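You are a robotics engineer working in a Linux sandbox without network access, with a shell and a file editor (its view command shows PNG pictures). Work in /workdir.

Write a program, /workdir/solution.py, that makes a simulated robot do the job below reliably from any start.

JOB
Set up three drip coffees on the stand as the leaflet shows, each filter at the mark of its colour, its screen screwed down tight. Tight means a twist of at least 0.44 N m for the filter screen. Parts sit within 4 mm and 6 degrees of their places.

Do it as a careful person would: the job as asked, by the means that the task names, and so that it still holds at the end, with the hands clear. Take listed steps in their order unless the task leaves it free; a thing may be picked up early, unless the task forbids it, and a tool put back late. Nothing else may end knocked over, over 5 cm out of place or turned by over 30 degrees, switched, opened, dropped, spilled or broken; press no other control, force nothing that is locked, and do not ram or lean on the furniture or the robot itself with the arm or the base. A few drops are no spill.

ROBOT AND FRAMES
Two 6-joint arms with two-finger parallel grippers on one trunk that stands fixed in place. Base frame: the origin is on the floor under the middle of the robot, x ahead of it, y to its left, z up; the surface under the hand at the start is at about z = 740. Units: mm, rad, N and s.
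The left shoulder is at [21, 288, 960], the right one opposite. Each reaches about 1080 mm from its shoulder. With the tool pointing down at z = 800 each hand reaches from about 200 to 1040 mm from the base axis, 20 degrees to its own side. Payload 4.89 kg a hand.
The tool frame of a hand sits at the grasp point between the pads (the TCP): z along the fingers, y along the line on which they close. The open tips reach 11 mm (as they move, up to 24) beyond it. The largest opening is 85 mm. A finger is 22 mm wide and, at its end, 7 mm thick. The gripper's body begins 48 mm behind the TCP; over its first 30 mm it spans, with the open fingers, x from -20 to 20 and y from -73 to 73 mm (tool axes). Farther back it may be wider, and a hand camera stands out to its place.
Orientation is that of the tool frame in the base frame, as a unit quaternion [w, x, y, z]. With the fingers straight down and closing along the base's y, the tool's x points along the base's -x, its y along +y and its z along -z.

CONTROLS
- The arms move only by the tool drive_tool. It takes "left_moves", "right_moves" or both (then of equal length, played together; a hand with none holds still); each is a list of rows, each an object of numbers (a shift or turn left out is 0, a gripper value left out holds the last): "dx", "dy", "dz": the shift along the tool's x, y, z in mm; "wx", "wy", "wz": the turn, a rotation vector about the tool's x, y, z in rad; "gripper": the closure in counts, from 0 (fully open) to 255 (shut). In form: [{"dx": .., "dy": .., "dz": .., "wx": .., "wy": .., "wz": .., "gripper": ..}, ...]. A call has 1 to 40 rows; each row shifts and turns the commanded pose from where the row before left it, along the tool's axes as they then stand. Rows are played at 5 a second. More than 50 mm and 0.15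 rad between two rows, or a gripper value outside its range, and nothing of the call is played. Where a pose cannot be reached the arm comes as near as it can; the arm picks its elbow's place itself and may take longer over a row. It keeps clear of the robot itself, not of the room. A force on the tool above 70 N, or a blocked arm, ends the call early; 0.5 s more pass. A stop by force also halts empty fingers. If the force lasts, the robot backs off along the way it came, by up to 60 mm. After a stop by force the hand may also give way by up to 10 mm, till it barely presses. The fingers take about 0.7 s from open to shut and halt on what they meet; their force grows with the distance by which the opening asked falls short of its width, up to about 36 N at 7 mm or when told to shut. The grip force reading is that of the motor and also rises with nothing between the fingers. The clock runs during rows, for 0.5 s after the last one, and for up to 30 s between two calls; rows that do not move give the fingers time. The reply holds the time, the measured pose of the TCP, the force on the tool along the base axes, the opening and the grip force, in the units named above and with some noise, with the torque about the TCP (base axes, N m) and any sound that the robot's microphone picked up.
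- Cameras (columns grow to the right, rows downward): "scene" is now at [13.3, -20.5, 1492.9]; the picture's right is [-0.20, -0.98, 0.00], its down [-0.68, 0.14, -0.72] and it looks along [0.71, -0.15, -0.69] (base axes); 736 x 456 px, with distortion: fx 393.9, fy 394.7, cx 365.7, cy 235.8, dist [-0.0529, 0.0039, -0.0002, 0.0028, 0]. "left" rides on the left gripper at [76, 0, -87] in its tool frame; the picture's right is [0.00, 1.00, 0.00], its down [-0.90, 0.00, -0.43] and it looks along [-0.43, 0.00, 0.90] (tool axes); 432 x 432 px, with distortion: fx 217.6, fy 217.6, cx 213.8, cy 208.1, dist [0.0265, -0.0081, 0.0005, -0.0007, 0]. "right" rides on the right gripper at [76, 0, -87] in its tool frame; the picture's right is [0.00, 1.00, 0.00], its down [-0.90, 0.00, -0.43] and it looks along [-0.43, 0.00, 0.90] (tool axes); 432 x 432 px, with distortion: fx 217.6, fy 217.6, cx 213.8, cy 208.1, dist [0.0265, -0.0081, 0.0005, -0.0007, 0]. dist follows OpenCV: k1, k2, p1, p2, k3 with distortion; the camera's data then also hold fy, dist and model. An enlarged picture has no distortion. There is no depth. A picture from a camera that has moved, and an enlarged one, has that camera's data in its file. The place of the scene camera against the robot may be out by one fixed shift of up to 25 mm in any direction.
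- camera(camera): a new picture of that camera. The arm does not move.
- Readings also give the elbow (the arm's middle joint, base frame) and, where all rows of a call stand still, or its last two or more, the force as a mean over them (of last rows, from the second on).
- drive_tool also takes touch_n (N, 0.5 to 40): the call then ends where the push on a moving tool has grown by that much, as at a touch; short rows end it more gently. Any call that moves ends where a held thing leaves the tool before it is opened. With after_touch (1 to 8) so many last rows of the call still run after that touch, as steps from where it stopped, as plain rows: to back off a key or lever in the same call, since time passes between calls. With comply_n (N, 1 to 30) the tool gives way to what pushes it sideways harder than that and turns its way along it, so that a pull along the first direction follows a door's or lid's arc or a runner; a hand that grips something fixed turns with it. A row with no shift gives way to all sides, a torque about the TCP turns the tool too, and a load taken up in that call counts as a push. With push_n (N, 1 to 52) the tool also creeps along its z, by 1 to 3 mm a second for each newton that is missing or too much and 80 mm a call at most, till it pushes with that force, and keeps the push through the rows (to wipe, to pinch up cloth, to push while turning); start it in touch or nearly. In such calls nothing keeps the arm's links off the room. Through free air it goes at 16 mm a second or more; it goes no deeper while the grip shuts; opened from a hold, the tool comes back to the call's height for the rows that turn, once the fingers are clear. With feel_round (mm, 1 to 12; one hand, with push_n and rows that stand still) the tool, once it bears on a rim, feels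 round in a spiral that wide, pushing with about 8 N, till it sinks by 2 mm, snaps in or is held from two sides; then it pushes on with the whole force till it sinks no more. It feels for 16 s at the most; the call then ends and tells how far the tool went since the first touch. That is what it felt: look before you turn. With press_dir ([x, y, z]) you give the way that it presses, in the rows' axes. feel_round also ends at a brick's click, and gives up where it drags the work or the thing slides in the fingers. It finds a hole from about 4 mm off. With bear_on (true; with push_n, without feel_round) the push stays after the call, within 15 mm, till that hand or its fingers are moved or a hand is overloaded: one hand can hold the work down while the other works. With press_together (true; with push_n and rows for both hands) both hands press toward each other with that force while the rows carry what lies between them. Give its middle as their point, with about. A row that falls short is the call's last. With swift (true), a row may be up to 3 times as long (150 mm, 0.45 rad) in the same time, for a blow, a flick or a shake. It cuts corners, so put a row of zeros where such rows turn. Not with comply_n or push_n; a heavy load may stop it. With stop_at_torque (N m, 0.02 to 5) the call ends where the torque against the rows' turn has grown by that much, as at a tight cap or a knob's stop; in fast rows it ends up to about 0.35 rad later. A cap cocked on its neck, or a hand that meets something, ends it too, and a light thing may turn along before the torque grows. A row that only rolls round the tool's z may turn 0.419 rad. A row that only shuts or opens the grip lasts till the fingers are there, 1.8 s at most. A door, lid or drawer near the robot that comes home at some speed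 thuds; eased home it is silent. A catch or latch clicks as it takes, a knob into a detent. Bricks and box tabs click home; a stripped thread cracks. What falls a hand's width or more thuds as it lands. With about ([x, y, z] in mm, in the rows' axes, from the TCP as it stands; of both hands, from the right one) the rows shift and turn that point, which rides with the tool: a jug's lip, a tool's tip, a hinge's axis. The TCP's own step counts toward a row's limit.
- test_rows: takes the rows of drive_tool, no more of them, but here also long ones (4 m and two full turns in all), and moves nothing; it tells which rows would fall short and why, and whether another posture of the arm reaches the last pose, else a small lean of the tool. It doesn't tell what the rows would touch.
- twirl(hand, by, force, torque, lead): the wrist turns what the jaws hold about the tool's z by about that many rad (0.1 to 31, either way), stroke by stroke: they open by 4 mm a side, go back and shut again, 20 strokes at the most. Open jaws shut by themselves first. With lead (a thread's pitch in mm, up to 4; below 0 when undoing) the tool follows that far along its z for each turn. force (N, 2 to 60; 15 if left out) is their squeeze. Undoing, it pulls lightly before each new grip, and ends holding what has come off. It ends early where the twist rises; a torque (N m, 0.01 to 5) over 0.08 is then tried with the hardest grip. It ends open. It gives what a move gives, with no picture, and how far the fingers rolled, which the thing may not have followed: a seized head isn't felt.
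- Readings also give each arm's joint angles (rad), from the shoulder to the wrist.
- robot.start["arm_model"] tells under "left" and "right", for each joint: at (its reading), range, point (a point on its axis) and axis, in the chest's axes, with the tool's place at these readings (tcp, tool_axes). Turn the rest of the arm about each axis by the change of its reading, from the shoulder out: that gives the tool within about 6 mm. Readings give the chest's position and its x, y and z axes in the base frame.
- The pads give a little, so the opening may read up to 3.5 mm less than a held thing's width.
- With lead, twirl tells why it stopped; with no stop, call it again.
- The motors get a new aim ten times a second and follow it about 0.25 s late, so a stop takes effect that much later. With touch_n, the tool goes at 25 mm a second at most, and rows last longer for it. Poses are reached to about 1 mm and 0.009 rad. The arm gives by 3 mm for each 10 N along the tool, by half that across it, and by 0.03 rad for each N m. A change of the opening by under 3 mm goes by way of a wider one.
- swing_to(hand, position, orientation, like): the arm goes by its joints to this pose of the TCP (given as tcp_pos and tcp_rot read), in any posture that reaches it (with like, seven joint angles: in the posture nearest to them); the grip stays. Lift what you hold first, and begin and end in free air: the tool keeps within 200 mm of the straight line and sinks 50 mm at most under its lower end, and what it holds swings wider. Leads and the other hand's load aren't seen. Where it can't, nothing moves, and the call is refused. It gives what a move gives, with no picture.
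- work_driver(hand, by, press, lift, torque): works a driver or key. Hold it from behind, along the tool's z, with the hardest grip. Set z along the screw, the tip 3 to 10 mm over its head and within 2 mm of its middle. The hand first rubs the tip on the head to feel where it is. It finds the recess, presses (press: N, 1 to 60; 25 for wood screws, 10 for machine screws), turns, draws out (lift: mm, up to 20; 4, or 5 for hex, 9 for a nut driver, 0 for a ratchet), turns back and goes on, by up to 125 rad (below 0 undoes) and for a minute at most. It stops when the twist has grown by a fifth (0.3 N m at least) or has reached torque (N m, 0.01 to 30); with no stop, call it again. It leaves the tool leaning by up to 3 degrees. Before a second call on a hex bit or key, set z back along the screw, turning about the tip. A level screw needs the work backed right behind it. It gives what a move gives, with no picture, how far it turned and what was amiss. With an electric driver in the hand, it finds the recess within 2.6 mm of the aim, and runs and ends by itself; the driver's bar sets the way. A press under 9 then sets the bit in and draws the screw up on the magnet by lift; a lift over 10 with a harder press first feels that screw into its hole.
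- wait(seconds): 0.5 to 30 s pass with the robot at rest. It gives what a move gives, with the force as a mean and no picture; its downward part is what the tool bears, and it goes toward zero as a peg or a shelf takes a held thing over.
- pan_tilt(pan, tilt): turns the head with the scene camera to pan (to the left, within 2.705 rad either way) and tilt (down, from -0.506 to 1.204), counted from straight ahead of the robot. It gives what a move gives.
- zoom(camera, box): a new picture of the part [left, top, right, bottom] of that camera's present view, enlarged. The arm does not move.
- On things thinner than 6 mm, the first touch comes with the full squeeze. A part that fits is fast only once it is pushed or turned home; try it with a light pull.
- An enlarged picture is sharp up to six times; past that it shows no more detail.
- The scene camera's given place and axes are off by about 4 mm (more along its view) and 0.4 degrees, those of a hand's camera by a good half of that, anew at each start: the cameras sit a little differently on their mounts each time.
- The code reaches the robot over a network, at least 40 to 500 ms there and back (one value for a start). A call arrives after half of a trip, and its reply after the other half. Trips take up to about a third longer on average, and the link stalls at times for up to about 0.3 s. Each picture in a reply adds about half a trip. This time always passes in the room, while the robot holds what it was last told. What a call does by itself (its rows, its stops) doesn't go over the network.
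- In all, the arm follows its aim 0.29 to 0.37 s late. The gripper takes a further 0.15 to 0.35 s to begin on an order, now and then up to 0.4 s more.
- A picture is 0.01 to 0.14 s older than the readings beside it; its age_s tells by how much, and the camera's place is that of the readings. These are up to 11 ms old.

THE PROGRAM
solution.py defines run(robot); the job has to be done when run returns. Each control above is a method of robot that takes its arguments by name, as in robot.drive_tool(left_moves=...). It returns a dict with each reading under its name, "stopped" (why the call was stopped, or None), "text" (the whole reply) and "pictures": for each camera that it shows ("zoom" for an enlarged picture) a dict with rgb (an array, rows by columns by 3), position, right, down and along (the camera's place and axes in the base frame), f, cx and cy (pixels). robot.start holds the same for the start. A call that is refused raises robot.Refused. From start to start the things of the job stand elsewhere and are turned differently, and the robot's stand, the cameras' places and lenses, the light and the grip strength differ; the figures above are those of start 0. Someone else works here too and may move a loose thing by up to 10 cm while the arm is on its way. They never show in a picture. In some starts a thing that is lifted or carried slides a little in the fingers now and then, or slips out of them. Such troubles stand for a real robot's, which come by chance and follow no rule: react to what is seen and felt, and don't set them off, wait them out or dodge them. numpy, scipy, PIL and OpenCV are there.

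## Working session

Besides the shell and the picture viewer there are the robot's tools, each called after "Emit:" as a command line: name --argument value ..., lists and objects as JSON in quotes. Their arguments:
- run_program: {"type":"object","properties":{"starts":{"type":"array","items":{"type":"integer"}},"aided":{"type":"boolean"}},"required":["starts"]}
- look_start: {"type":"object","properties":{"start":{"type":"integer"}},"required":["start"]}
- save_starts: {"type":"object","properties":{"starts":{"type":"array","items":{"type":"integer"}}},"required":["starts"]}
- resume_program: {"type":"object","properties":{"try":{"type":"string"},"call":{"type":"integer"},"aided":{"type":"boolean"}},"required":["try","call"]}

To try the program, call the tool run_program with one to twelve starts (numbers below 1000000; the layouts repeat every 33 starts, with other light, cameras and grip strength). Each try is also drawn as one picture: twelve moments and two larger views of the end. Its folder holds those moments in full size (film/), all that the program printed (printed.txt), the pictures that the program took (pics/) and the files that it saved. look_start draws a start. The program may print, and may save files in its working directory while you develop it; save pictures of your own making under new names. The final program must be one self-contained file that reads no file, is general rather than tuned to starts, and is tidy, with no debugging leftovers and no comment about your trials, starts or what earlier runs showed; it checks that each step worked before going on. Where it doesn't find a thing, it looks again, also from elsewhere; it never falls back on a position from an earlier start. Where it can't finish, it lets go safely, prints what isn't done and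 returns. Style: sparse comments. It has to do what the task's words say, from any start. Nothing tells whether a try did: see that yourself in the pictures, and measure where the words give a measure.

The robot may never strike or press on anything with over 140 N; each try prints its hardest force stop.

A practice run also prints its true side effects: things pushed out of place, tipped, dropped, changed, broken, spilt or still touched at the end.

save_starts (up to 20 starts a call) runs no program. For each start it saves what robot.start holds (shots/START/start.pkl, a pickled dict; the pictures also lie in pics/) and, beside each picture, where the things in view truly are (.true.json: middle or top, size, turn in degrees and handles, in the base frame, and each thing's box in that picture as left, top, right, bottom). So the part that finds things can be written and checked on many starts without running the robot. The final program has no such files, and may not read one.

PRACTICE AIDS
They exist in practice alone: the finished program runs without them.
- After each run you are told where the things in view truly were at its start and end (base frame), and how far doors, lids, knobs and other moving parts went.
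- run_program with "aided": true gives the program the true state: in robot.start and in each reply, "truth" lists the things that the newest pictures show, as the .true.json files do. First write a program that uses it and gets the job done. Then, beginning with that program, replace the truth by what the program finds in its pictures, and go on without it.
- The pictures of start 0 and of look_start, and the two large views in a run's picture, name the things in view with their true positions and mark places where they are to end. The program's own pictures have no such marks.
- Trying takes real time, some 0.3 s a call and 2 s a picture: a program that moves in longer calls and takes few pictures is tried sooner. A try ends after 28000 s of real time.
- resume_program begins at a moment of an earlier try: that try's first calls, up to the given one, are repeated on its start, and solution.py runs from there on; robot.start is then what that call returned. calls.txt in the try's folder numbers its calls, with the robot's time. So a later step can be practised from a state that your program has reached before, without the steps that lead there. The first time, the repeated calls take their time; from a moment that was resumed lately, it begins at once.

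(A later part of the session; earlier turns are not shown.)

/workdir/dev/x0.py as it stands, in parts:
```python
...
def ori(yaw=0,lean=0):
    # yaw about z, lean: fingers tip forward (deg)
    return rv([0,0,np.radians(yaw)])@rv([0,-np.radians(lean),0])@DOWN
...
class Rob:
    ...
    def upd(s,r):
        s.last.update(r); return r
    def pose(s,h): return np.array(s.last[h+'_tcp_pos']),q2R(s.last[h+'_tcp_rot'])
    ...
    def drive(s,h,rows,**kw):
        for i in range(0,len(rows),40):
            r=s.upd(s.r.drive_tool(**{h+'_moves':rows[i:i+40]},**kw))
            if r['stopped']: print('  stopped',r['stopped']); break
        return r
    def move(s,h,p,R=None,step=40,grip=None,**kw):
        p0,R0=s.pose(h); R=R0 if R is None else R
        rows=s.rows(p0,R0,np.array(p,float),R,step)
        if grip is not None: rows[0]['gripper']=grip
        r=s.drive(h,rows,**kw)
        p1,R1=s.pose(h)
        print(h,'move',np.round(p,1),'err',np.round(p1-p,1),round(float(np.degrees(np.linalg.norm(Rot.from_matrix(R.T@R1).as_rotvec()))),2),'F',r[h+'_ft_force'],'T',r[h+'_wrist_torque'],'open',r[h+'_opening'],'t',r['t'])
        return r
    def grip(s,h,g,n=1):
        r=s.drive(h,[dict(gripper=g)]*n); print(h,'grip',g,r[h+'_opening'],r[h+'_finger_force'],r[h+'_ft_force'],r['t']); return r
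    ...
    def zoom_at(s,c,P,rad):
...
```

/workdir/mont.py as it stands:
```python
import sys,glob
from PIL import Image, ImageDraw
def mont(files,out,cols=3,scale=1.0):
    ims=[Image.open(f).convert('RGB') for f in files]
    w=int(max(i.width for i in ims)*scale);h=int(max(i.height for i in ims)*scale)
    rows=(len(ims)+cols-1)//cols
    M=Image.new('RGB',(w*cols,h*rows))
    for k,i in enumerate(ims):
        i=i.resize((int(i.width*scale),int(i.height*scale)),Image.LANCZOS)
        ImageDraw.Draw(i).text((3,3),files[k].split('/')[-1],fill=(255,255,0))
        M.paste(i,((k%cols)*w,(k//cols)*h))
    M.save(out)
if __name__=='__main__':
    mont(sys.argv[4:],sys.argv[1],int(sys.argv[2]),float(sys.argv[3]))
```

View /workdir/pics/a.png

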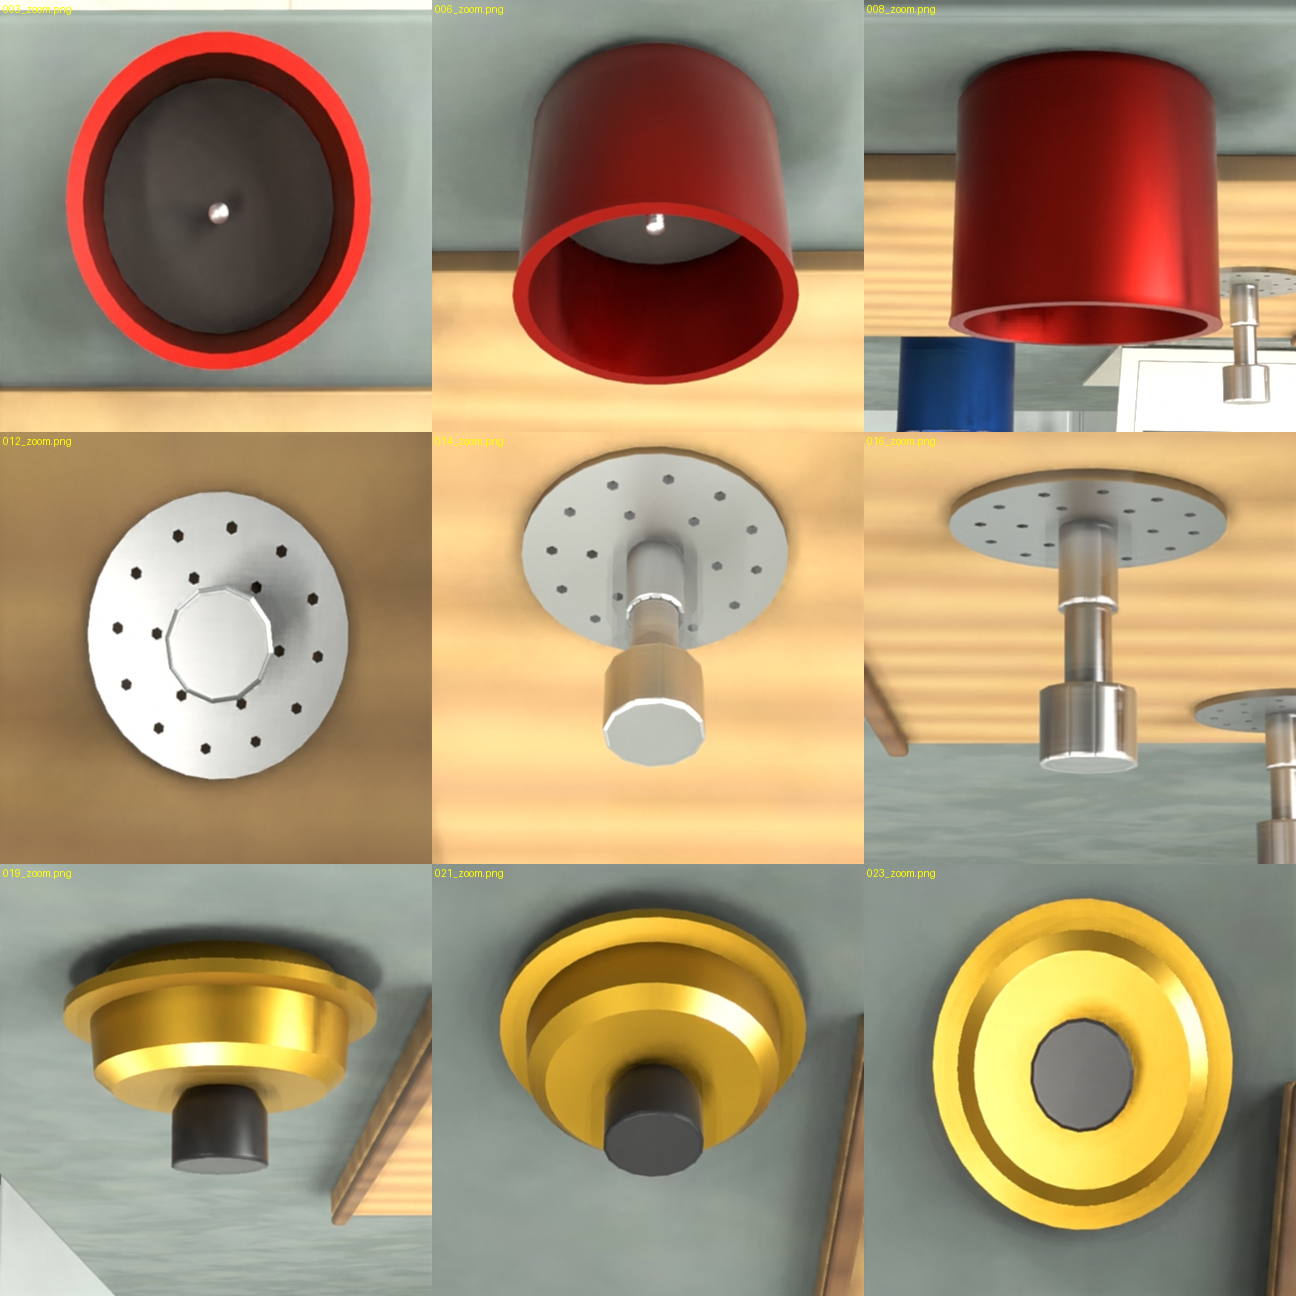

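View /workdir/pics/b.png

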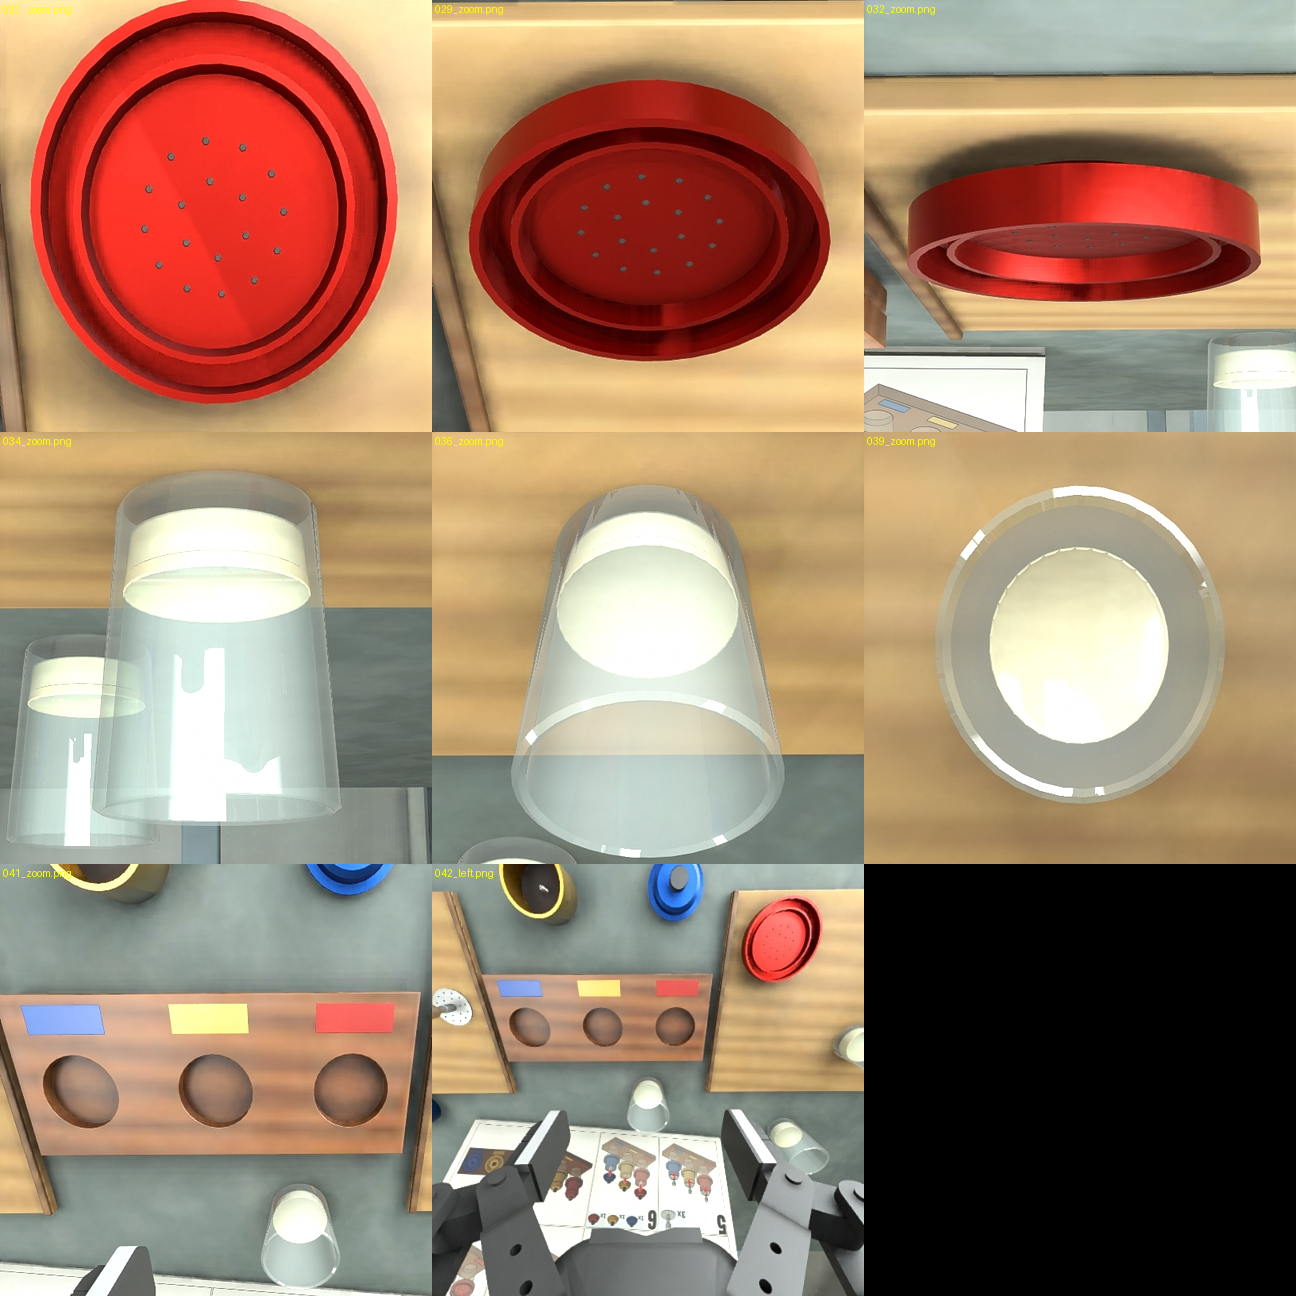

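```bash
cd /workdir; cat > dev/meas.py <<'E'
import numpy as np, json, cv2, glob
from scipy.optimize import least_squares
from scipy.ndimage import map_coordinates
from scipy.spatial.transform import Rotation as Rot
def load(f):
    c=json.load(open(f.replace('.png','.json'))); c={k:(np.array(v) if isinstance(v,list) else v) for k,v in c.items()}
    c['rgb']=cv2.imread(f)[:,:,::-1].copy(); c['R']=np.stack([c['right'],c['down'],c['along']],1); return c
def proj(c,P,e=np.zeros(6)):
    R=c['R']@Rot.from_rotvec(e[3:]).as_matrix(); p=c['position']+c['R']@e[:3]
    v=(P-p)@R
    return np.stack([c['cx']+c['f']*v[...,0]/v[...,2],c['cy']+c['f']*v[...,1]/v[...,2]],-1)
def circ(o,r,z,n=120):
    a=np.linspace(0,2*np.pi,n,endpoint=False)
    return np.stack([o[0]+r*np.cos(a),o[1]+r*np.sin(a),o[2]+z+0*a],1)
def draw(c,o,C,e=np.zeros(6),s=2):
    im=cv2.resize(c['rgb'],None,fx=s,fy=s,interpolation=cv2.INTER_CUBIC)
    for r,z in C:
        for p in (proj(c,circ(o,r,z),e)+.5)*s-.5:
            cv2.circle(im,(int(round(p[0])),int(round(p[1]))),1,(0,255,0),-1)
    return im
E
cat > dev/m1.py <<'E'
import sys; sys.path.insert(0,'/workdir/dev')
from meas import *
D='/workdir/runs/003_start3/pics/'
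# hand-picked extreme points: (image, u_left, u_right, v_top, v_bottom) in px of each circle
obs={
'cup':((650,-318,740),{
 'rim_o':[('003',67,371,32,370),('006',81,367,202,384),('008',85,360,302,346)],
 'rim_i':[('003',84,355,52,353),('006',96,352,211,376)],
 'coffee':[('003',104,333,78,333),('006',None,None,None,264)],
 'foot':[('006',None,None,43,None),('008',94,352,51,None)],
 'post':[('003',208,229,202,224),('006',214,233,None,235)]}),
'screen':((741,-493,748),{
 'disc':[('012',88,349,60,347),('014',90,356,21,218),('016',85,363,45,None)],
 'knobtop':[('012',166,274,154,270),('014',171,273,266,334),('016',175,274,None,341)],
 'knobbot':[('016',176,273,250,None),('014',173,271,213,None)],
 'tubetop':[('016',194,255,165,None),('014',195,252,162,None)]}),
'lid':((689,-591,740),{
 'flange':[('023',69,369,35,365),('021',68,374,53,None),('019',63,377,102,None)],
 'dome':[('023',94,343,66,342),('021',96,347,119,None),('019',93,347,179,None)],
 'dometop':[('023',110,327,87,326),('021',113,330,146,None),('019',110,330,202,249)],
 'knob':[('023',167,269,154,268),('021',172,272,251,312),('019',171,269,293,310)],
 'domefoot':[('021',94,349,78,None),('019',90,350,119,None)]}),
'saucer':((739,136,748),{
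 'rim_o':[('027',31,398,-1,403),('029',37,399,118,361),('032',44,398,223,301)],
 'rim_i':[('027',42,387,11,393),('029',48,387,127,354)],
 'ring_o':[('027',72,356,53,365),('029',79,356,142,331),('032',84,357,None,284)],
 'ring_i':[('027',82,347,63,356),('029',87,348,149,326)],
 'floor':[('027',90,338,73,348),('029',None,None,None,305),('032',None,None,None,259)],
 'wallfoot':[('029',46,393,80,None),('032',45,394,163,None)]}),
'glass':((858,272,748),{
 'rim_o':[('039',72,361,53,371),('036',79,353,259,426),('034',97,343,None,394)],
 'rim_i':[('039',84,348,None,357),('036',91,342,269,418)],
 'milk':[('039',125,305,115,312),('036',124,306,113,246),('034',122,311,134,191)],
 'milkbot':[('036',None,None,80,None),('034',127,305,76,None)],
 'foot':[('036',None,None,53,None),('034',115,316,39,None)]})}
cams={}
def cam(n):
    if n not in cams: cams[n]=load(D+n+'_zoom.png')
    return cams[n]
names=[(k,c) for k in obs for c in obs[k][1]]
x0=np.r_[np.zeros(12),np.zeros(10),np.tile([20.,20.],len(names))]
def res(x):
    out=[x[:3]/2,x[3:6]/.004,x[6:9]/2,x[9:12]/.004,x[12:22]/.3]
    for i,(k,c) in enumerate(names):
        j=list(obs).index(k); o=np.array(obs[k][0],float); o[:2]+=x[12+2*j:14+2*j]
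        e=x[:6] if j<3 else x[6:12]
        for n,*m in obs[k][1][c]:
            p=proj(cam(n),circ(o,*x[22+2*i:24+2*i],360),e); ex=[p[:,0].min(),p[:,0].max(),p[:,1].min(),p[:,1].max()]
            out.append([a-(b-.5) for a,b in zip(ex,m) if b is not None])
    return np.concatenate(out)
s=least_squares(res,x0,loss='soft_l1')
print(np.round(s.x[:12],4),np.round(s.x[12:22],2),np.std(s.fun))
for i,n in enumerate(names): print(n,np.round(s.x[22+2*i:24+2*i],2))
E
python3 dev/m1.py; cat runs/003_start3/pics/003_zoom.json
```

```text
[-9.3230e-01 -6.8140e-01 -7.7070e-01 -3.0000e-03  2.1000e-03 -1.3000e-03
 -3.0770e-01 -1.8667e+00 -4.2480e-01  1.0000e-03  3.2000e-03  4.2000e-03] [ 0.08  0.09 -0.23  0.16 -0.13 -0.29  0.08  0.05 -0.11 -0.04] 0.9026408933456872
('cup', 'rim_o') [27.73 48.85]
('cup', 'rim_i') [24.87 48.32]
('cup', 'coffee') [24.71 17.13]
('cup', 'foot') [27.24  0.52]
('cup', 'post') [ 2.04 28.98]
('screen', 'disc') [23.06  0.86]
('screen', 'knobtop') [ 7.83 40.85]
('screen', 'knobbot') [ 7.8  29.38]
('screen', 'tubetop') [ 4.91 14.68]
('lid', 'flange') [29.38  7.02]
('lid', 'dome') [23.33 18.27]
('lid', 'dometop') [19.99 21.12]
('lid', 'knob') [ 8.79 35.06]
('lid', 'domefoot') [24.38  8.14]
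('saucer', 'rim_o') [39.9  18.85]
('saucer', 'rim_i') [37.59 18.59]
('saucer', 'ring_o') [31.21 15.93]
('saucer', 'ring_i') [29.35 15.88]
('saucer', 'floor') [28.41  9.93]
('saucer', 'wallfoot') [39.9   6.89]
('glass', 'rim_o') [27.9  72.27]
('glass', 'rim_i') [25.4  72.06]
('glass', 'milk') [22.06 21.97]
('glass', 'milkbot') [21.14  8.24]
('glass', 'foot') [23.92  0.73]
{"position": [651.3, -317.9, 965.4], "right": [0.0008, 1.0, -0.0003], "down": [0.9041, -0.0007, 0.4274], "along": [0.4274, -0.0006, -0.9041], "f": 872.5, "cx": 214.9, "cy": 629.7, "age_s": 0.026}
```

```bash
cd /workdir; cat > dev/m2.py <<'E'
import sys; sys.path.insert(0,'/workdir/dev')
from meas import *
c=load('/workdir/runs/003_start3/pics/041_zoom.png')
e=np.array([-.3,-1.87,-.42,.001,.0032,.0042])
R=c['R']@Rot.from_rotvec(e[3:]).as_matrix(); p=c['position']+c['R']@e[:3]
# top view at z=764, 4 px/mm
X,Y=np.meshgrid(np.arange(-70,70,.25),np.arange(-150,150,.25),indexing='ij')
P=np.stack([825+X,-70+Y,764+0*X],-1); uv=proj(c,P,e).astype(np.float32)
im=cv2.remap(c['rgb'],uv[...,0],uv[...,1],cv2.INTER_CUBIC)
for k in range(0,1200,40): cv2.line(im,(k,0),(k,8),(0,0,0))
for k in range(0,560,40): cv2.line(im,(0,k),(8,k),(0,0,0))
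cv2.imwrite('/workdir/pics/a.png',im[:,:,::-1])
E
python3 dev/m2.py
```

```text
(no output)
```

View /workdir/pics/a.png

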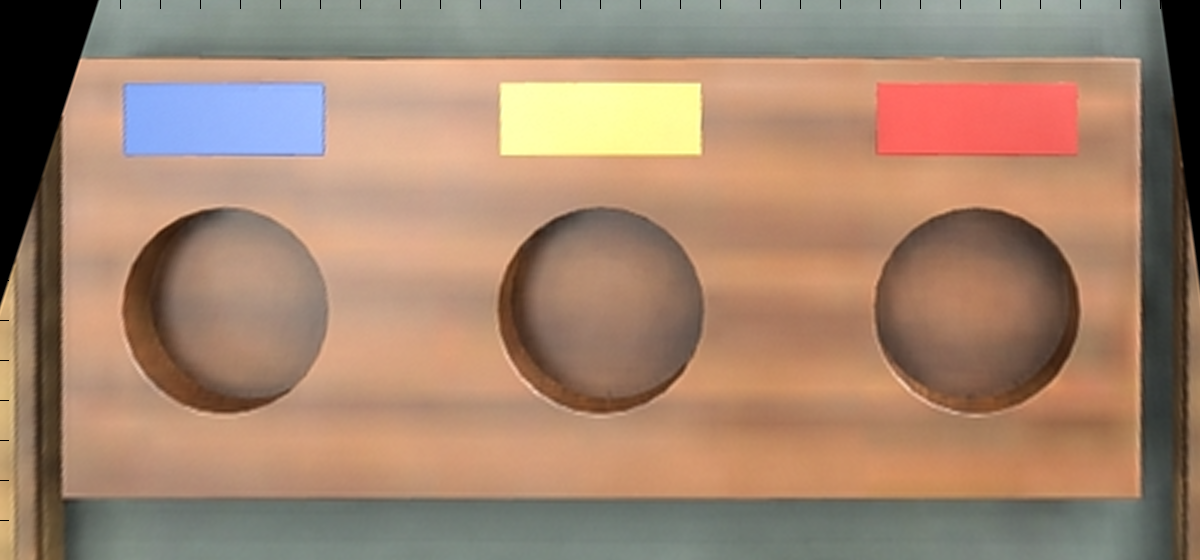

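```bash
cd /workdir; cat >> dev/x0.py <<'E'
def tr(B,name=None):
    B.cam('scene')
    for t in B.truth:
        if name is None or any(n in t['name'] for n in name): print('    T',t['name'],t['centre'],t['yaw'],t['tilt'],t['foot_top_z'])
def fine(B,h,p,R):
    B.move(h,p,R); B.move(h,p,R,step=20)
E
cat dev/x0.py > solution.py; cat >> solution.py <<'E'
def run(robot):
    B=Rob(robot)
    W=np.array([833.,-70,0])
    def carry(h,P,zg,R,R2,zplace,w=255,zs=930,op=0,rad=45):
        B.move(h,[P[0],P[1],zs],R,grip=op)
        fine(B,h,[P[0],P[1],zg+30],R)
        B.move(h,[P[0],P[1],zg],R,step=15)
        B.grip(h,w)
        B.move(h,[P[0],P[1],zs],R)
        p,Rr=B.pose(h); B.zoom_at(h,p+Rr[:,2]*15,rad)
        B.move(h,[W[0],W[1],zs],R2)
        fine(B,h,[W[0],W[1],zplace+25],R2)
        r=B.move(h,[W[0],W[1],zplace-12],R2,step=4,touch_n=6); print(r['text'].split('\n')[0:2])
        B.zoom_at('scene',[W[0],W[1],zplace-20],70)
    h='right'
    # glass near the stand, leaning is not needed for the left hand
    h='left'
    carry(h,[858,272],810,ori(0),ori(0),812)
    B.grip(h,0); B.move(h,[W[0]-30,W[1]+20,930]); 
    carry(h,[739,136],764,ori(0),ori(-90),831)
    B.grip(h,0); B.move(h,[W[0]-30,W[1]+20,930]); B.move(h,[600,300,950],ori(0))
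    tr(B,['glass','saucer','stand'])
    h='right'
    carry(h,[692,-116],785,ori(0),ori(0),869,zs=950)
    B.grip(h,0); B.move(h,[W[0]-30,W[1]-20,950])
    tr(B,['glass','saucer','cup','stand'])
    carry(h,[741,-493],800,ori(0),ori(0),900,zs=960,op=100)
    tr(B,['glass','saucer','cup','stand','screen'])
E
```

```text
(no output)
```

Emit:
run_program --starts '[3]' --aided true

```text
start 3: the program ran to its end; ended at 82 s after 58 calls; force stops 0; side effects: ca screen2 is still touched; picture: runs/004_start3/film.png
truly, at the start (base frame, mm): coffee stand middle [825.0, -70.0, 752.0], turned -90.0 degrees; milk glass middle [1020.0, 222.0, 776.0], turned 105.0 degrees; red drip saucer middle [739.0, 136.0, 757.0], turned -174.0 degrees; red filter cup middle [650.0, -318.0, 765.0], turned -58.0 degrees; red filter lid middle [707.0, -411.0, 766.0], turned 77.0 degrees; milk glass middle [858.0, 272.0, 784.0], turned -179.0 degrees; gold drip saucer middle [727.0, 353.0, 757.0], turned 59.0 degrees; gold filter cup middle [692.0, -116.0, 765.0], turned 0.0 degrees; gold filter lid middle [689.0, -591.0, 758.0], turned 6.0 degrees; milk glass middle [940.0, -12.0, 776.0], turned 172.0 degrees; blue drip saucer middle [940.0, 436.0, 752.0], turned -91.0 degrees; blue filter cup middle [970.0, -380.0, 765.0], turned 14.0 degrees; blue filter lid middle [687.0, 19.0, 758.0], turned -160.0 degrees; filter screen middle [809.0, -264.0, 769.0], turned -78.0 degrees; filter screen middle [892.0, -442.0, 769.0], turned -50.0 degrees; filter screen middle [741.0, -493.0, 769.0], turned -37.0 degrees
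truly, at the end (base frame, mm): coffee stand middle [825.0, -70.0, 752.0], turned -90.0 degrees; milk glass middle [1020.0, 222.0, 776.0], turned 105.0 degrees; red drip saucer middle [835.0, -70.0, 827.0], turned 95.0 degrees; red filter cup middle [650.0, -318.0, 765.0], turned -58.0 degrees; milk glass middle [834.0, -70.0, 788.0], turned -179.0 degrees; gold drip saucer middle [727.0, 353.0, 757.0], turned 59.0 degrees; gold filter cup middle [836.0, -69.0, 852.0], turned 3.0 degrees; gold filter lid middle [689.0, -591.0, 758.0], turned 6.0 degrees; milk glass middle [940.0, -12.0, 776.0], turned 172.0 degrees; blue filter cup middle [970.0, -380.0, 765.0], turned 14.0 degrees; blue filter lid middle [687.0, 19.0, 758.0], turned -160.0 degrees; filter screen middle [809.0, -264.0, 769.0], turned -78.0 degrees; filter screen middle [834.0, -68.0, 879.0], turned -44.0 degrees; leaflet middle [1111.0, -102.0, 873.0], turned -96.0 degrees; bamboo board middle [815.0, 245.0, 746.0], turned -90.0 degrees; bamboo board middle [815.0, -385.0, 746.0], turned -90.0 degrees
33.0, -70.0, 827.0] 99.0 0 [817.0, 836.0]
    T red filter cup [650.0, -318.0, 765.0] -58.0 0 [740.0, 790.0]
    T milk glass [834.0, -70.0, 788.0] -179.0 0 [752.0, 824.0]
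    T gold drip saucer [727.0, 353.0, 757.0] 59.0 0 [748.0, 767.0]
    T gold filter cup [831.0, -70.0, 852.0] 8.0 0 [827.0, 877.0]
    T milk glass [940.0, -12.0, 776.0] 172.0 0 [740.0, 812.0]
    T blue filter cup [970.0, -380.0, 765.0] 14.0 0 [740.0, 790.0]
right move [ 741 -493  960] err [-0.3  3.   2.7] 0.34 F [0.1, -0.5, 0.3] T [0.01, 0.01, -0.01] open 51.8 t 68.2
right move [ 741 -493  830] err [ 2.  -0.2 -2.3] 0.23 F [0.6, -0.7, -0.1] T [-0.03, -0.04, -0.02] open 51.8 t 69.7
right move [ 741 -493  830] err [-1.2  0.5 -0.3] 0.36 F [-0.1, -0.4, 1.2] T [0.03, -0.04, -0.03] open 51.8 t 70.6
right move [ 741 -493  800] err [ 0.2 -0.6  0.8] 0.23 F [1.0, 0.8, -0.3] T [0.01, 0.01, -0.03] open 51.8 t 71.7
right grip 255 15.6 44.7 [-0.1, -0.5, 0.3] 73.4
right move [ 741 -493  960] err [-1.2 -1.2  2.1] 0.23 F [0.9, -0.3, 0.0] T [0.02, 0.01, -0.03] open 15.6 t 74.9
right move [833. -70. 960.] err [ 1.  -0.7  0.1] 0.26 F [0.7, 0.2, -0.9] T [0.0, -0.01, -0.02] open 15.6 t 77.9
right move [833. -70. 925.] err [ 0.8 -0.8  3.3] 0.26 F [-0.2, -0.5, 3.5] T [-0.03, -0.05, 0.0] open 15.6 t 78.8
right move [833. -70. 925.] err [0.2 0.4 1.2] 0.47 F [-0.8, -0.3, 6.4] T [-0.15, -0.08, 0.0] open 15.6 t 79.7
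  stopped stopped in row 6 (right hand): the force on the tool changed by as much as was asked; the commanded pose now lies on the row's line, as far along as the tool got
right move [833. -70. 888.] err [-0.9  1.9 22.5] 0.34 F [-1.0, -0.2, 1.2] T [-0.03, 0.01, -0.01] open 15.6 t 81.5
['t: 81.5', 'left_tcp_pos: [601.2, 298.4, 950.1]']
    T coffee stand [825.0, -70.0, 752.0] -90.0 0 [740.0, 764.0]
    T milk glass [1020.0, 222.0, 776.0] 105.0 0 [740.0, 812.0]
    T red drip saucer [835.0, -70.0, 827.0] 95.0 0 [817.0, 836.0]
    T red filter cup [650.0, -318.0, 765.0] -58.0 0 [740.0, 790.0]
    T milk glass [834.0, -70.0, 788.0] -179.0 0 [752.0, 824.0]
    T gold drip saucer [727.0, 353.0, 757.0] 59.0 0 [748.0, 767.0]
    T gold filter cup [836.0, -69.0, 852.0] 3.0 0 [827.0, 877.0]
    T milk glass [940.0, -12.0, 776.0] 172.0 0 [740.0, 812.0]
    T blue filter cup [970.0, -380.0, 765.0] 14.0 0 [740.0, 790.0]
    T filter screen [809.0, -264.0, 769.0] -78.0 0 [748.0, 790.0]
    T filter screen [892.0, -442.0, 769.0] -50.0 0 [748.0, 790.0]
    T filter screen [834.0, -68.0, 879.0] -44.0 12 [852.0, 906.0]
```

```bash
cd /workdir; grep -v '    T' runs/004_start3/printed.txt; python3 mont.py pics/a.png 2 1 runs/004_start3/pics/*zoom.png; cat runs/004_start3/calls.txt | tr '\n' ';'
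```

```text
left move [858 272 930] err [ 2.3  0.5 -0.6] 0.16 F [0.1, 0.5, -0.5] T [0.0, 0.01, 0.02] open 85.3 t 2.7
left move [858 272 840] err [-1.   0.1  1. ] 0.0 F [0.8, 0.0, 0.3] T [0.02, 0.0, 0.0] open 85.3 t 4.0
left move [858 272 840] err [ 0.1 -0.1 -1.3] 0.0 F [0.2, 0.2, -0.9] T [0.0, -0.02, 0.01] open 85.3 t 5.1
left move [858 272 810] err [-1.3 -0.8  0.7] 0.0 F [-0.2, -0.6, -0.9] T [0.01, 0.0, -0.02] open 85.3 t 6.2
left grip 255 55.2 44.4 [-0.8, 0.1, 1.4] 8.5
left move [858 272 930] err [-2.3  0.2  0.2] 0.0 F [0.4, 0.0, -1.4] T [-0.01, -0.01, 0.01] open 55.2 t 9.8
left move [833. -70. 930.] err [ 0.5 29.1 -0.5] 0.34 F [-0.4, -0.4, -1.9] T [0.03, 0.0, -0.01] open 55.2 t 12.4
left move [833. -70. 837.] err [ 0.5  1.5 -2.3] 0.36 F [0.6, -0.4, -0.8] T [0.03, 0.01, -0.03] open 55.2 t 13.7
left move [833. -70. 837.] err [1.2 0.  0.4] 0.49 F [-0.5, 0.3, -1.4] T [-0.02, 0.01, 0.02] open 55.2 t 15.2
  stopped stopped in row 9 (left hand): the force on the tool changed by as much as was asked; the commanded pose now lies on the row's line, as far along as the tool got
left move [833. -70. 800.] err [-0.3  0.  15.1] 0.23 F [-0.8, 0.4, 0.1] T [-0.01, 0.02, 0.02] open 55.2 t 17.5
['t: 17.5', 'left_tcp_pos: [832.7, -70.0, 815.1]']
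left grip 0 85.5 0.0 [0.7, 0.1, 0.1] 19.1
left move [803. -50. 930.] err [ 0.6 -0.6  0.6] 0.0 F [-0.1, 0.0, -0.4] T [0.01, -0.05, 0.01] open 85.5 t 20.6
left move [739 136 930] err [0.6 0.4 2. ] 0.34 F [0.0, -0.4, 0.2] T [-0.04, -0.01, 0.01] open 85.5 t 22.5
left move [739 136 794] err [ 1.2 -0.6 -4.7] 0.11 F [0.2, -0.3, -0.9] T [-0.02, -0.01, 0.0] open 85.5 t 24.0
left move [739 136 794] err [ 0.  -0.5  0.9] 0.0 F [0.2, 0.3, 0.8] T [0.06, -0.01, 0.0] open 85.5 t 24.9
left move [739 136 764] err [-0.9  1.5  1.2] 0.11 F [-0.7, -0.7, 0.1] T [-0.04, 0.0, -0.01] open 85.5 t 26.2
left grip 255 79.2 44.7 [-0.6, -0.7, -0.9] 28.3
left move [739 136 930] err [-1.6 -2.   2. ] 0.16 F [0.1, 0.1, 0.3] T [-0.02, 0.01, 0.0] open 79.2 t 30.1
left move [833. -70. 930.] err [-7.2 15.8 -0.4] 6.84 F [0.1, -1.2, -0.2] T [0.02, 0.0, -0.02] open 79.2 t 33.5
left move [833. -70. 856.] err [ 1.5  1.  -0.3] 0.49 F [0.3, -0.4, -0.1] T [0.01, -0.03, 0.04] open 79.2 t 34.6
left move [833. -70. 856.] err [-0.9 -0.1 -0.3] 0.36 F [0.2, 0.4, -0.1] T [-0.02, 0.0, 0.01] open 79.2 t 36.4
  stopped stopped in row 9 (left hand): the force on the tool changed by as much as was asked; the commanded pose now lies on the row's line, as far along as the tool got
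left move [833. -70. 819.] err [ 0.6 -0.5 15.4] 0.5 F [-0.2, 1.3, 0.0] T [-0.01, -0.01, 0.0] open 79.2 t 38.8
['t: 38.8', 'left_tcp_pos: [833.6, -70.5, 834.4]']
left grip 0 85.3 0.0 [0.2, 0.4, -0.3] 40.2
left move [803. -50. 930.] err [-1.   1.2  0.3] 0.0 F [-0.6, 0.2, 0.6] T [0.01, -0.01, -0.02] open 85.3 t 41.5
left move [600 300 950] err [ 1.2 -1.7  0.1] 0.36 F [-0.7, 0.3, 1.1] T [-0.01, 0.0, 0.02] open 85.3 t 44.8
right move [ 692 -116  950] err [ 1.6 -1.6 -0.7] 0.0 F [0.7, 0.2, -0.2] T [-0.01, 0.02, -0.01] open 85.0 t 48.0
right move [ 692 -116  815] err [-0.9  3.3  0.9] 0.0 F [-0.5, 0.7, 0.1] T [0.0, 0.01, 0.0] open 85.0 t 50.4
right move [ 692 -116  815] err [ 0.2 -0.6 -0.4] 0.0 F [0.3, -0.3, 0.4] T [-0.02, 0.0, 0.02] open 85.0 t 51.3
right move [ 692 -116  785] err [-0.8 -1.4  0.9] 0.0 F [0.5, -0.5, -1.1] T [0.0, -0.01, -0.01] open 85.0 t 52.4
right grip 255 55.4 44.7 [0.2, 0.8, 0.3] 54.6
right move [ 692 -116  950] err [ 0.5 -0.4  0.1] 0.0 F [0.3, -0.3, -0.2] T [-0.01, 0.03, -0.06] open 55.4 t 56.3
right move [833. -70. 950.] err [ 1.2  2.9 -0.3] 0.0 F [0.3, 0.1, -0.1] T [-0.01, 0.04, -0.03] open 55.1 t 57.9
right move [833. -70. 894.] err [ 1.3 -2.  -0.2] 0.0 F [1.0, -0.1, -0.5] T [0.06, -0.01, 0.0] open 55.1 t 59.0
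right move [833. -70. 894.] err [-0.1 -0.1 -0.6] 0.0 F [-0.3, 0.3, -1.2] T [-0.01, -0.01, 0.0] open 55.1 t 60.0
  stopped stopped in row 8 (right hand): the force on the tool changed by as much as was asked; the commanded pose now lies on the row's line, as far along as the tool got
right move [833. -70. 857.] err [-2.6 -0.2 16. ] 0.16 F [0.9, 0.7, -0.2] T [0.02, -0.06, 0.03] open 55.1 t 62.1
['t: 62.1', 'left_tcp_pos: [601.3, 298.3, 950.0]']
right grip 0 84.9 0.0 [0.4, -0.4, 0.5] 63.8
right move [803. -90. 950.] err [-0.2 -1.   0.3] 0.11 F [0.5, -0.2, -0.1] T [0.01, 0.02, -0.02] open 84.9 t 65.2
right move [ 741 -493  960] err [-0.3  3.   2.7] 0.34 F [0.1, -0.5, 0.3] T [0.01, 0.01, -0.01] open 51.8 t 68.2
right move [ 741 -493  830] err [ 2.  -0.2 -2.3] 0.23 F [0.6, -0.7, -0.1] T [-0.03, -0.04, -0.02] open 51.8 t 69.7
right move [ 741 -493  830] err [-1.2  0.5 -0.3] 0.36 F [-0.1, -0.4, 1.2] T [0.03, -0.04, -0.03] open 51.8 t 70.6
right move [ 741 -493  800] err [ 0.2 -0.6  0.8] 0.23 F [1.0, 0.8, -0.3] T [0.01, 0.01, -0.03] open 51.8 t 71.7
right grip 255 15.6 44.7 [-0.1, -0.5, 0.3] 73.4
right move [ 741 -493  960] err [-1.2 -1.2  2.1] 0.23 F [0.9, -0.3, 0.0] T [0.02, 0.01, -0.03] open 15.6 t 74.9
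right move [833. -70. 960.] err [ 1.  -0.7  0.1] 0.26 F [0.7, 0.2, -0.9] T [0.0, -0.01, -0.02] open 15.6 t 77.9
right move [833. -70. 925.] err [ 0.8 -0.8  3.3] 0.26 F [-0.2, -0.5, 3.5] T [-0.03, -0.05, 0.0] open 15.6 t 78.8
right move [833. -70. 925.] err [0.2 0.4 1.2] 0.47 F [-0.8, -0.3, 6.4] T [-0.15, -0.08, 0.0] open 15.6 t 79.7
  stopped stopped in row 6 (right hand): the force on the tool changed by as much as was asked; the commanded pose now lies on the row's line, as far along as the tool got
right move [833. -70. 888.] err [-0.9  1.9 22.5] 0.34 F [-1.0, -0.2, 1.2] T [-0.03, 0.01, -0.01] open 15.6 t 81.5
['t: 81.5', 'left_tcp_pos: [601.2, 298.4, 950.1]']
1 2.7 s drive_tool;2 4.0 s drive_tool;3 5.1 s drive_tool;4 6.2 s drive_tool;5 8.5 s drive_tool;6 9.8 s drive_tool;7 9.9 s zoom;8 12.4 s drive_tool;9 13.7 s drive_tool;10 15.2 s drive_tool;11 17.5 s drive_tool;12 17.6 s zoom;13 19.1 s drive_tool;14 20.6 s drive_tool;15 22.5 s drive_tool;16 24.0 s drive_tool;17 24.9 s drive_tool;18 26.2 s drive_tool;19 28.3 s drive_tool;20 30.1 s drive_tool;21 30.1 s zoom;22 33.5 s drive_tool;23 34.6 s drive_tool;24 36.4 s drive_tool;25 38.8 s drive_tool;26 38.9 s zoom;27 40.2 s drive_tool;28 41.5 s drive_tool;29 44.8 s drive_tool;30 44.9 s camera;31 48.0 s drive_tool;32 50.4 s drive_tool;33 51.3 s drive_tool;34 52.4 s drive_tool;35 54.6 s drive_tool;36 56.3 s drive_tool;37 56.4 s zoom;38 57.9 s drive_tool;39 59.0 s drive_tool;40 60.0 s drive_tool;41 62.1 s drive_tool;42 62.2 s zoom;43 63.8 s drive_tool;44 65.2 s drive_tool;45 65.2 s camera;46 68.2 s drive_tool;47 69.7 s drive_tool;48 70.6 s drive_tool;49 71.7 s drive_tool;50 73.4 s drive_tool;51 74.9 s drive_tool;52 75.0 s zoom;53 77.9 s drive_tool;54 78.8 s drive_tool;55 79.7 s drive_tool;56 81.5 s drive_tool;57 81.5 s zoom;58 81.6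 s camera;
```

View /workdir/pics/a.png

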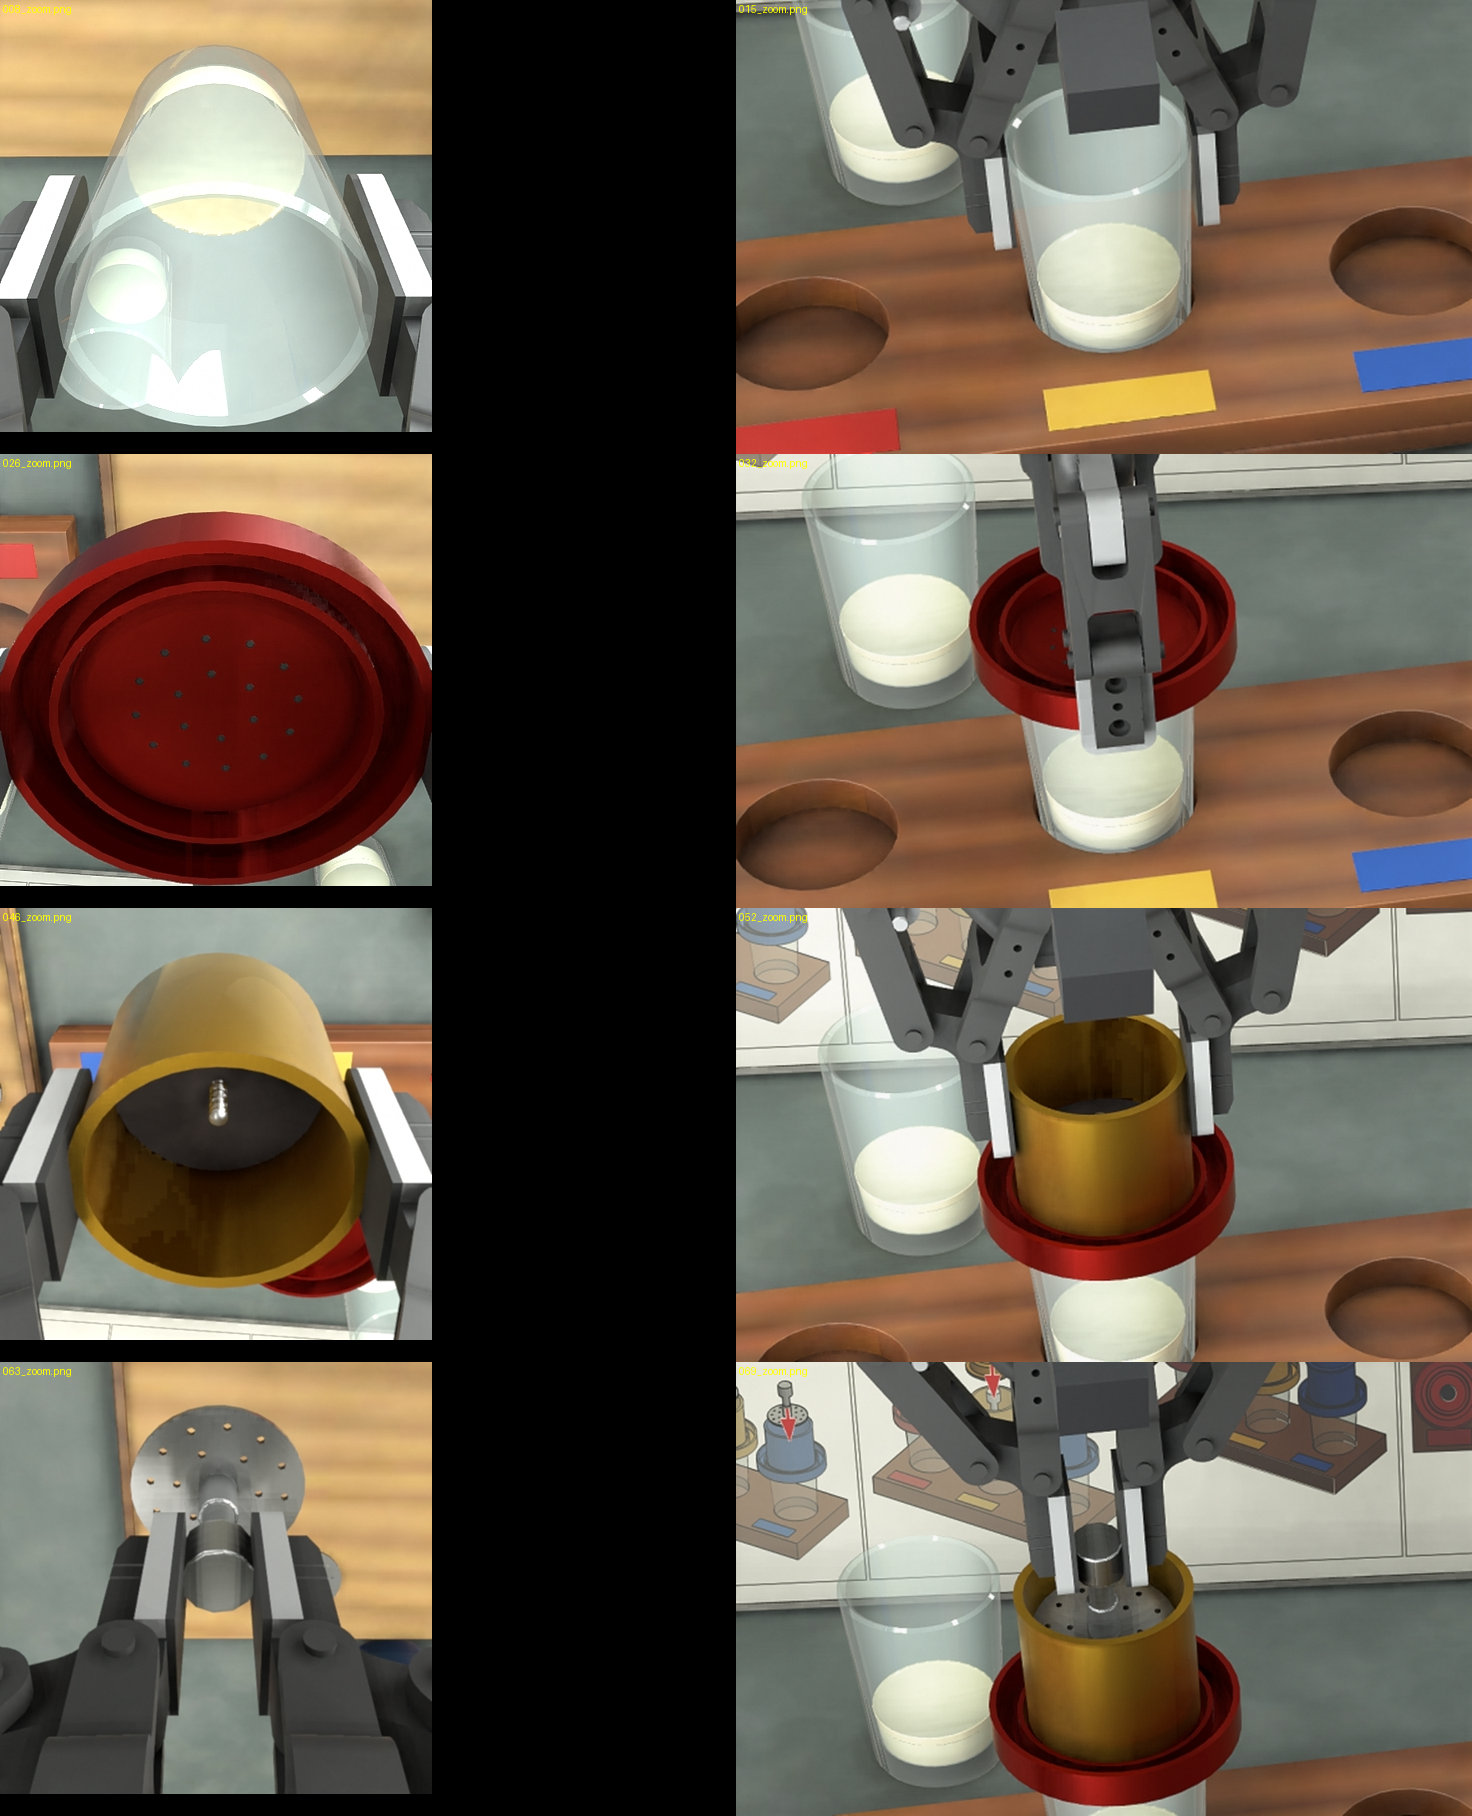

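```bash
cd /workdir; cat dev/x0.py > solution.py; cat >> solution.py <<'E'
def run(robot):
    B=Rob(robot); h='right'
    p,R=B.pose(h); cmd=p.copy()
    def show(tag,r):
        p,Rm=B.pose(h); print(tag,'t',r['t'],'err',np.round(p-cmd,1),'rot',np.round(np.degrees(Rot.from_matrix(Rm@R.T).as_rotvec()),2),r[h+'_joint angles'])
    def go(d,n=1,z=0):
        nonlocal cmd
        d=np.array(d,float); cmd=cmd+d; l=R.T@d/n
        r=B.drive(h,[dict(dx=l[0],dy=l[1],dz=l[2])]*n+[{}]*z if z==0 else [dict(dx=l[0],dy=l[1],dz=l[2])]*n+[dict(dx=0)]*z); show(f'go {d} {n} {z}',r)
    def wait(s): show('wait',B.upd(robot.wait(seconds=s)))
    go([200,100,-80],6); wait(.5); wait(.5); wait(2)
    go([0,0,0]); go([0,0,0])
    for i in range(4): go([.5,0,0])
    for i in range(4): go([0,.5,0])
    for i in range(4): go([0,-1,0])
    for i in range(4): go([0,0,-5])
    go([0,0,20],1); wait(.5)
    go([50,100,0],3,2); wait(.5)
    go([0,0,-20],10); wait(.5)
    go([0,0,20],10); wait(.5)
    go([0,0,-20],10); wait(.5)
    go([-50,-100,0],3,2); wait(.5)
    go([50,100,0],3,2); wait(.5)
    for g in [0,10,20,40,60,80,100,120,140,160,180,200,220,240,255]: B.grip(h,g)
    for L in [15,40]:
        rows=B.rows(*B.pose(h),np.array([900,0,900.]),ori(0,L),step=200)
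        print(robot.test_rows(right_moves=rows))
E
```

```text
(no output)
```

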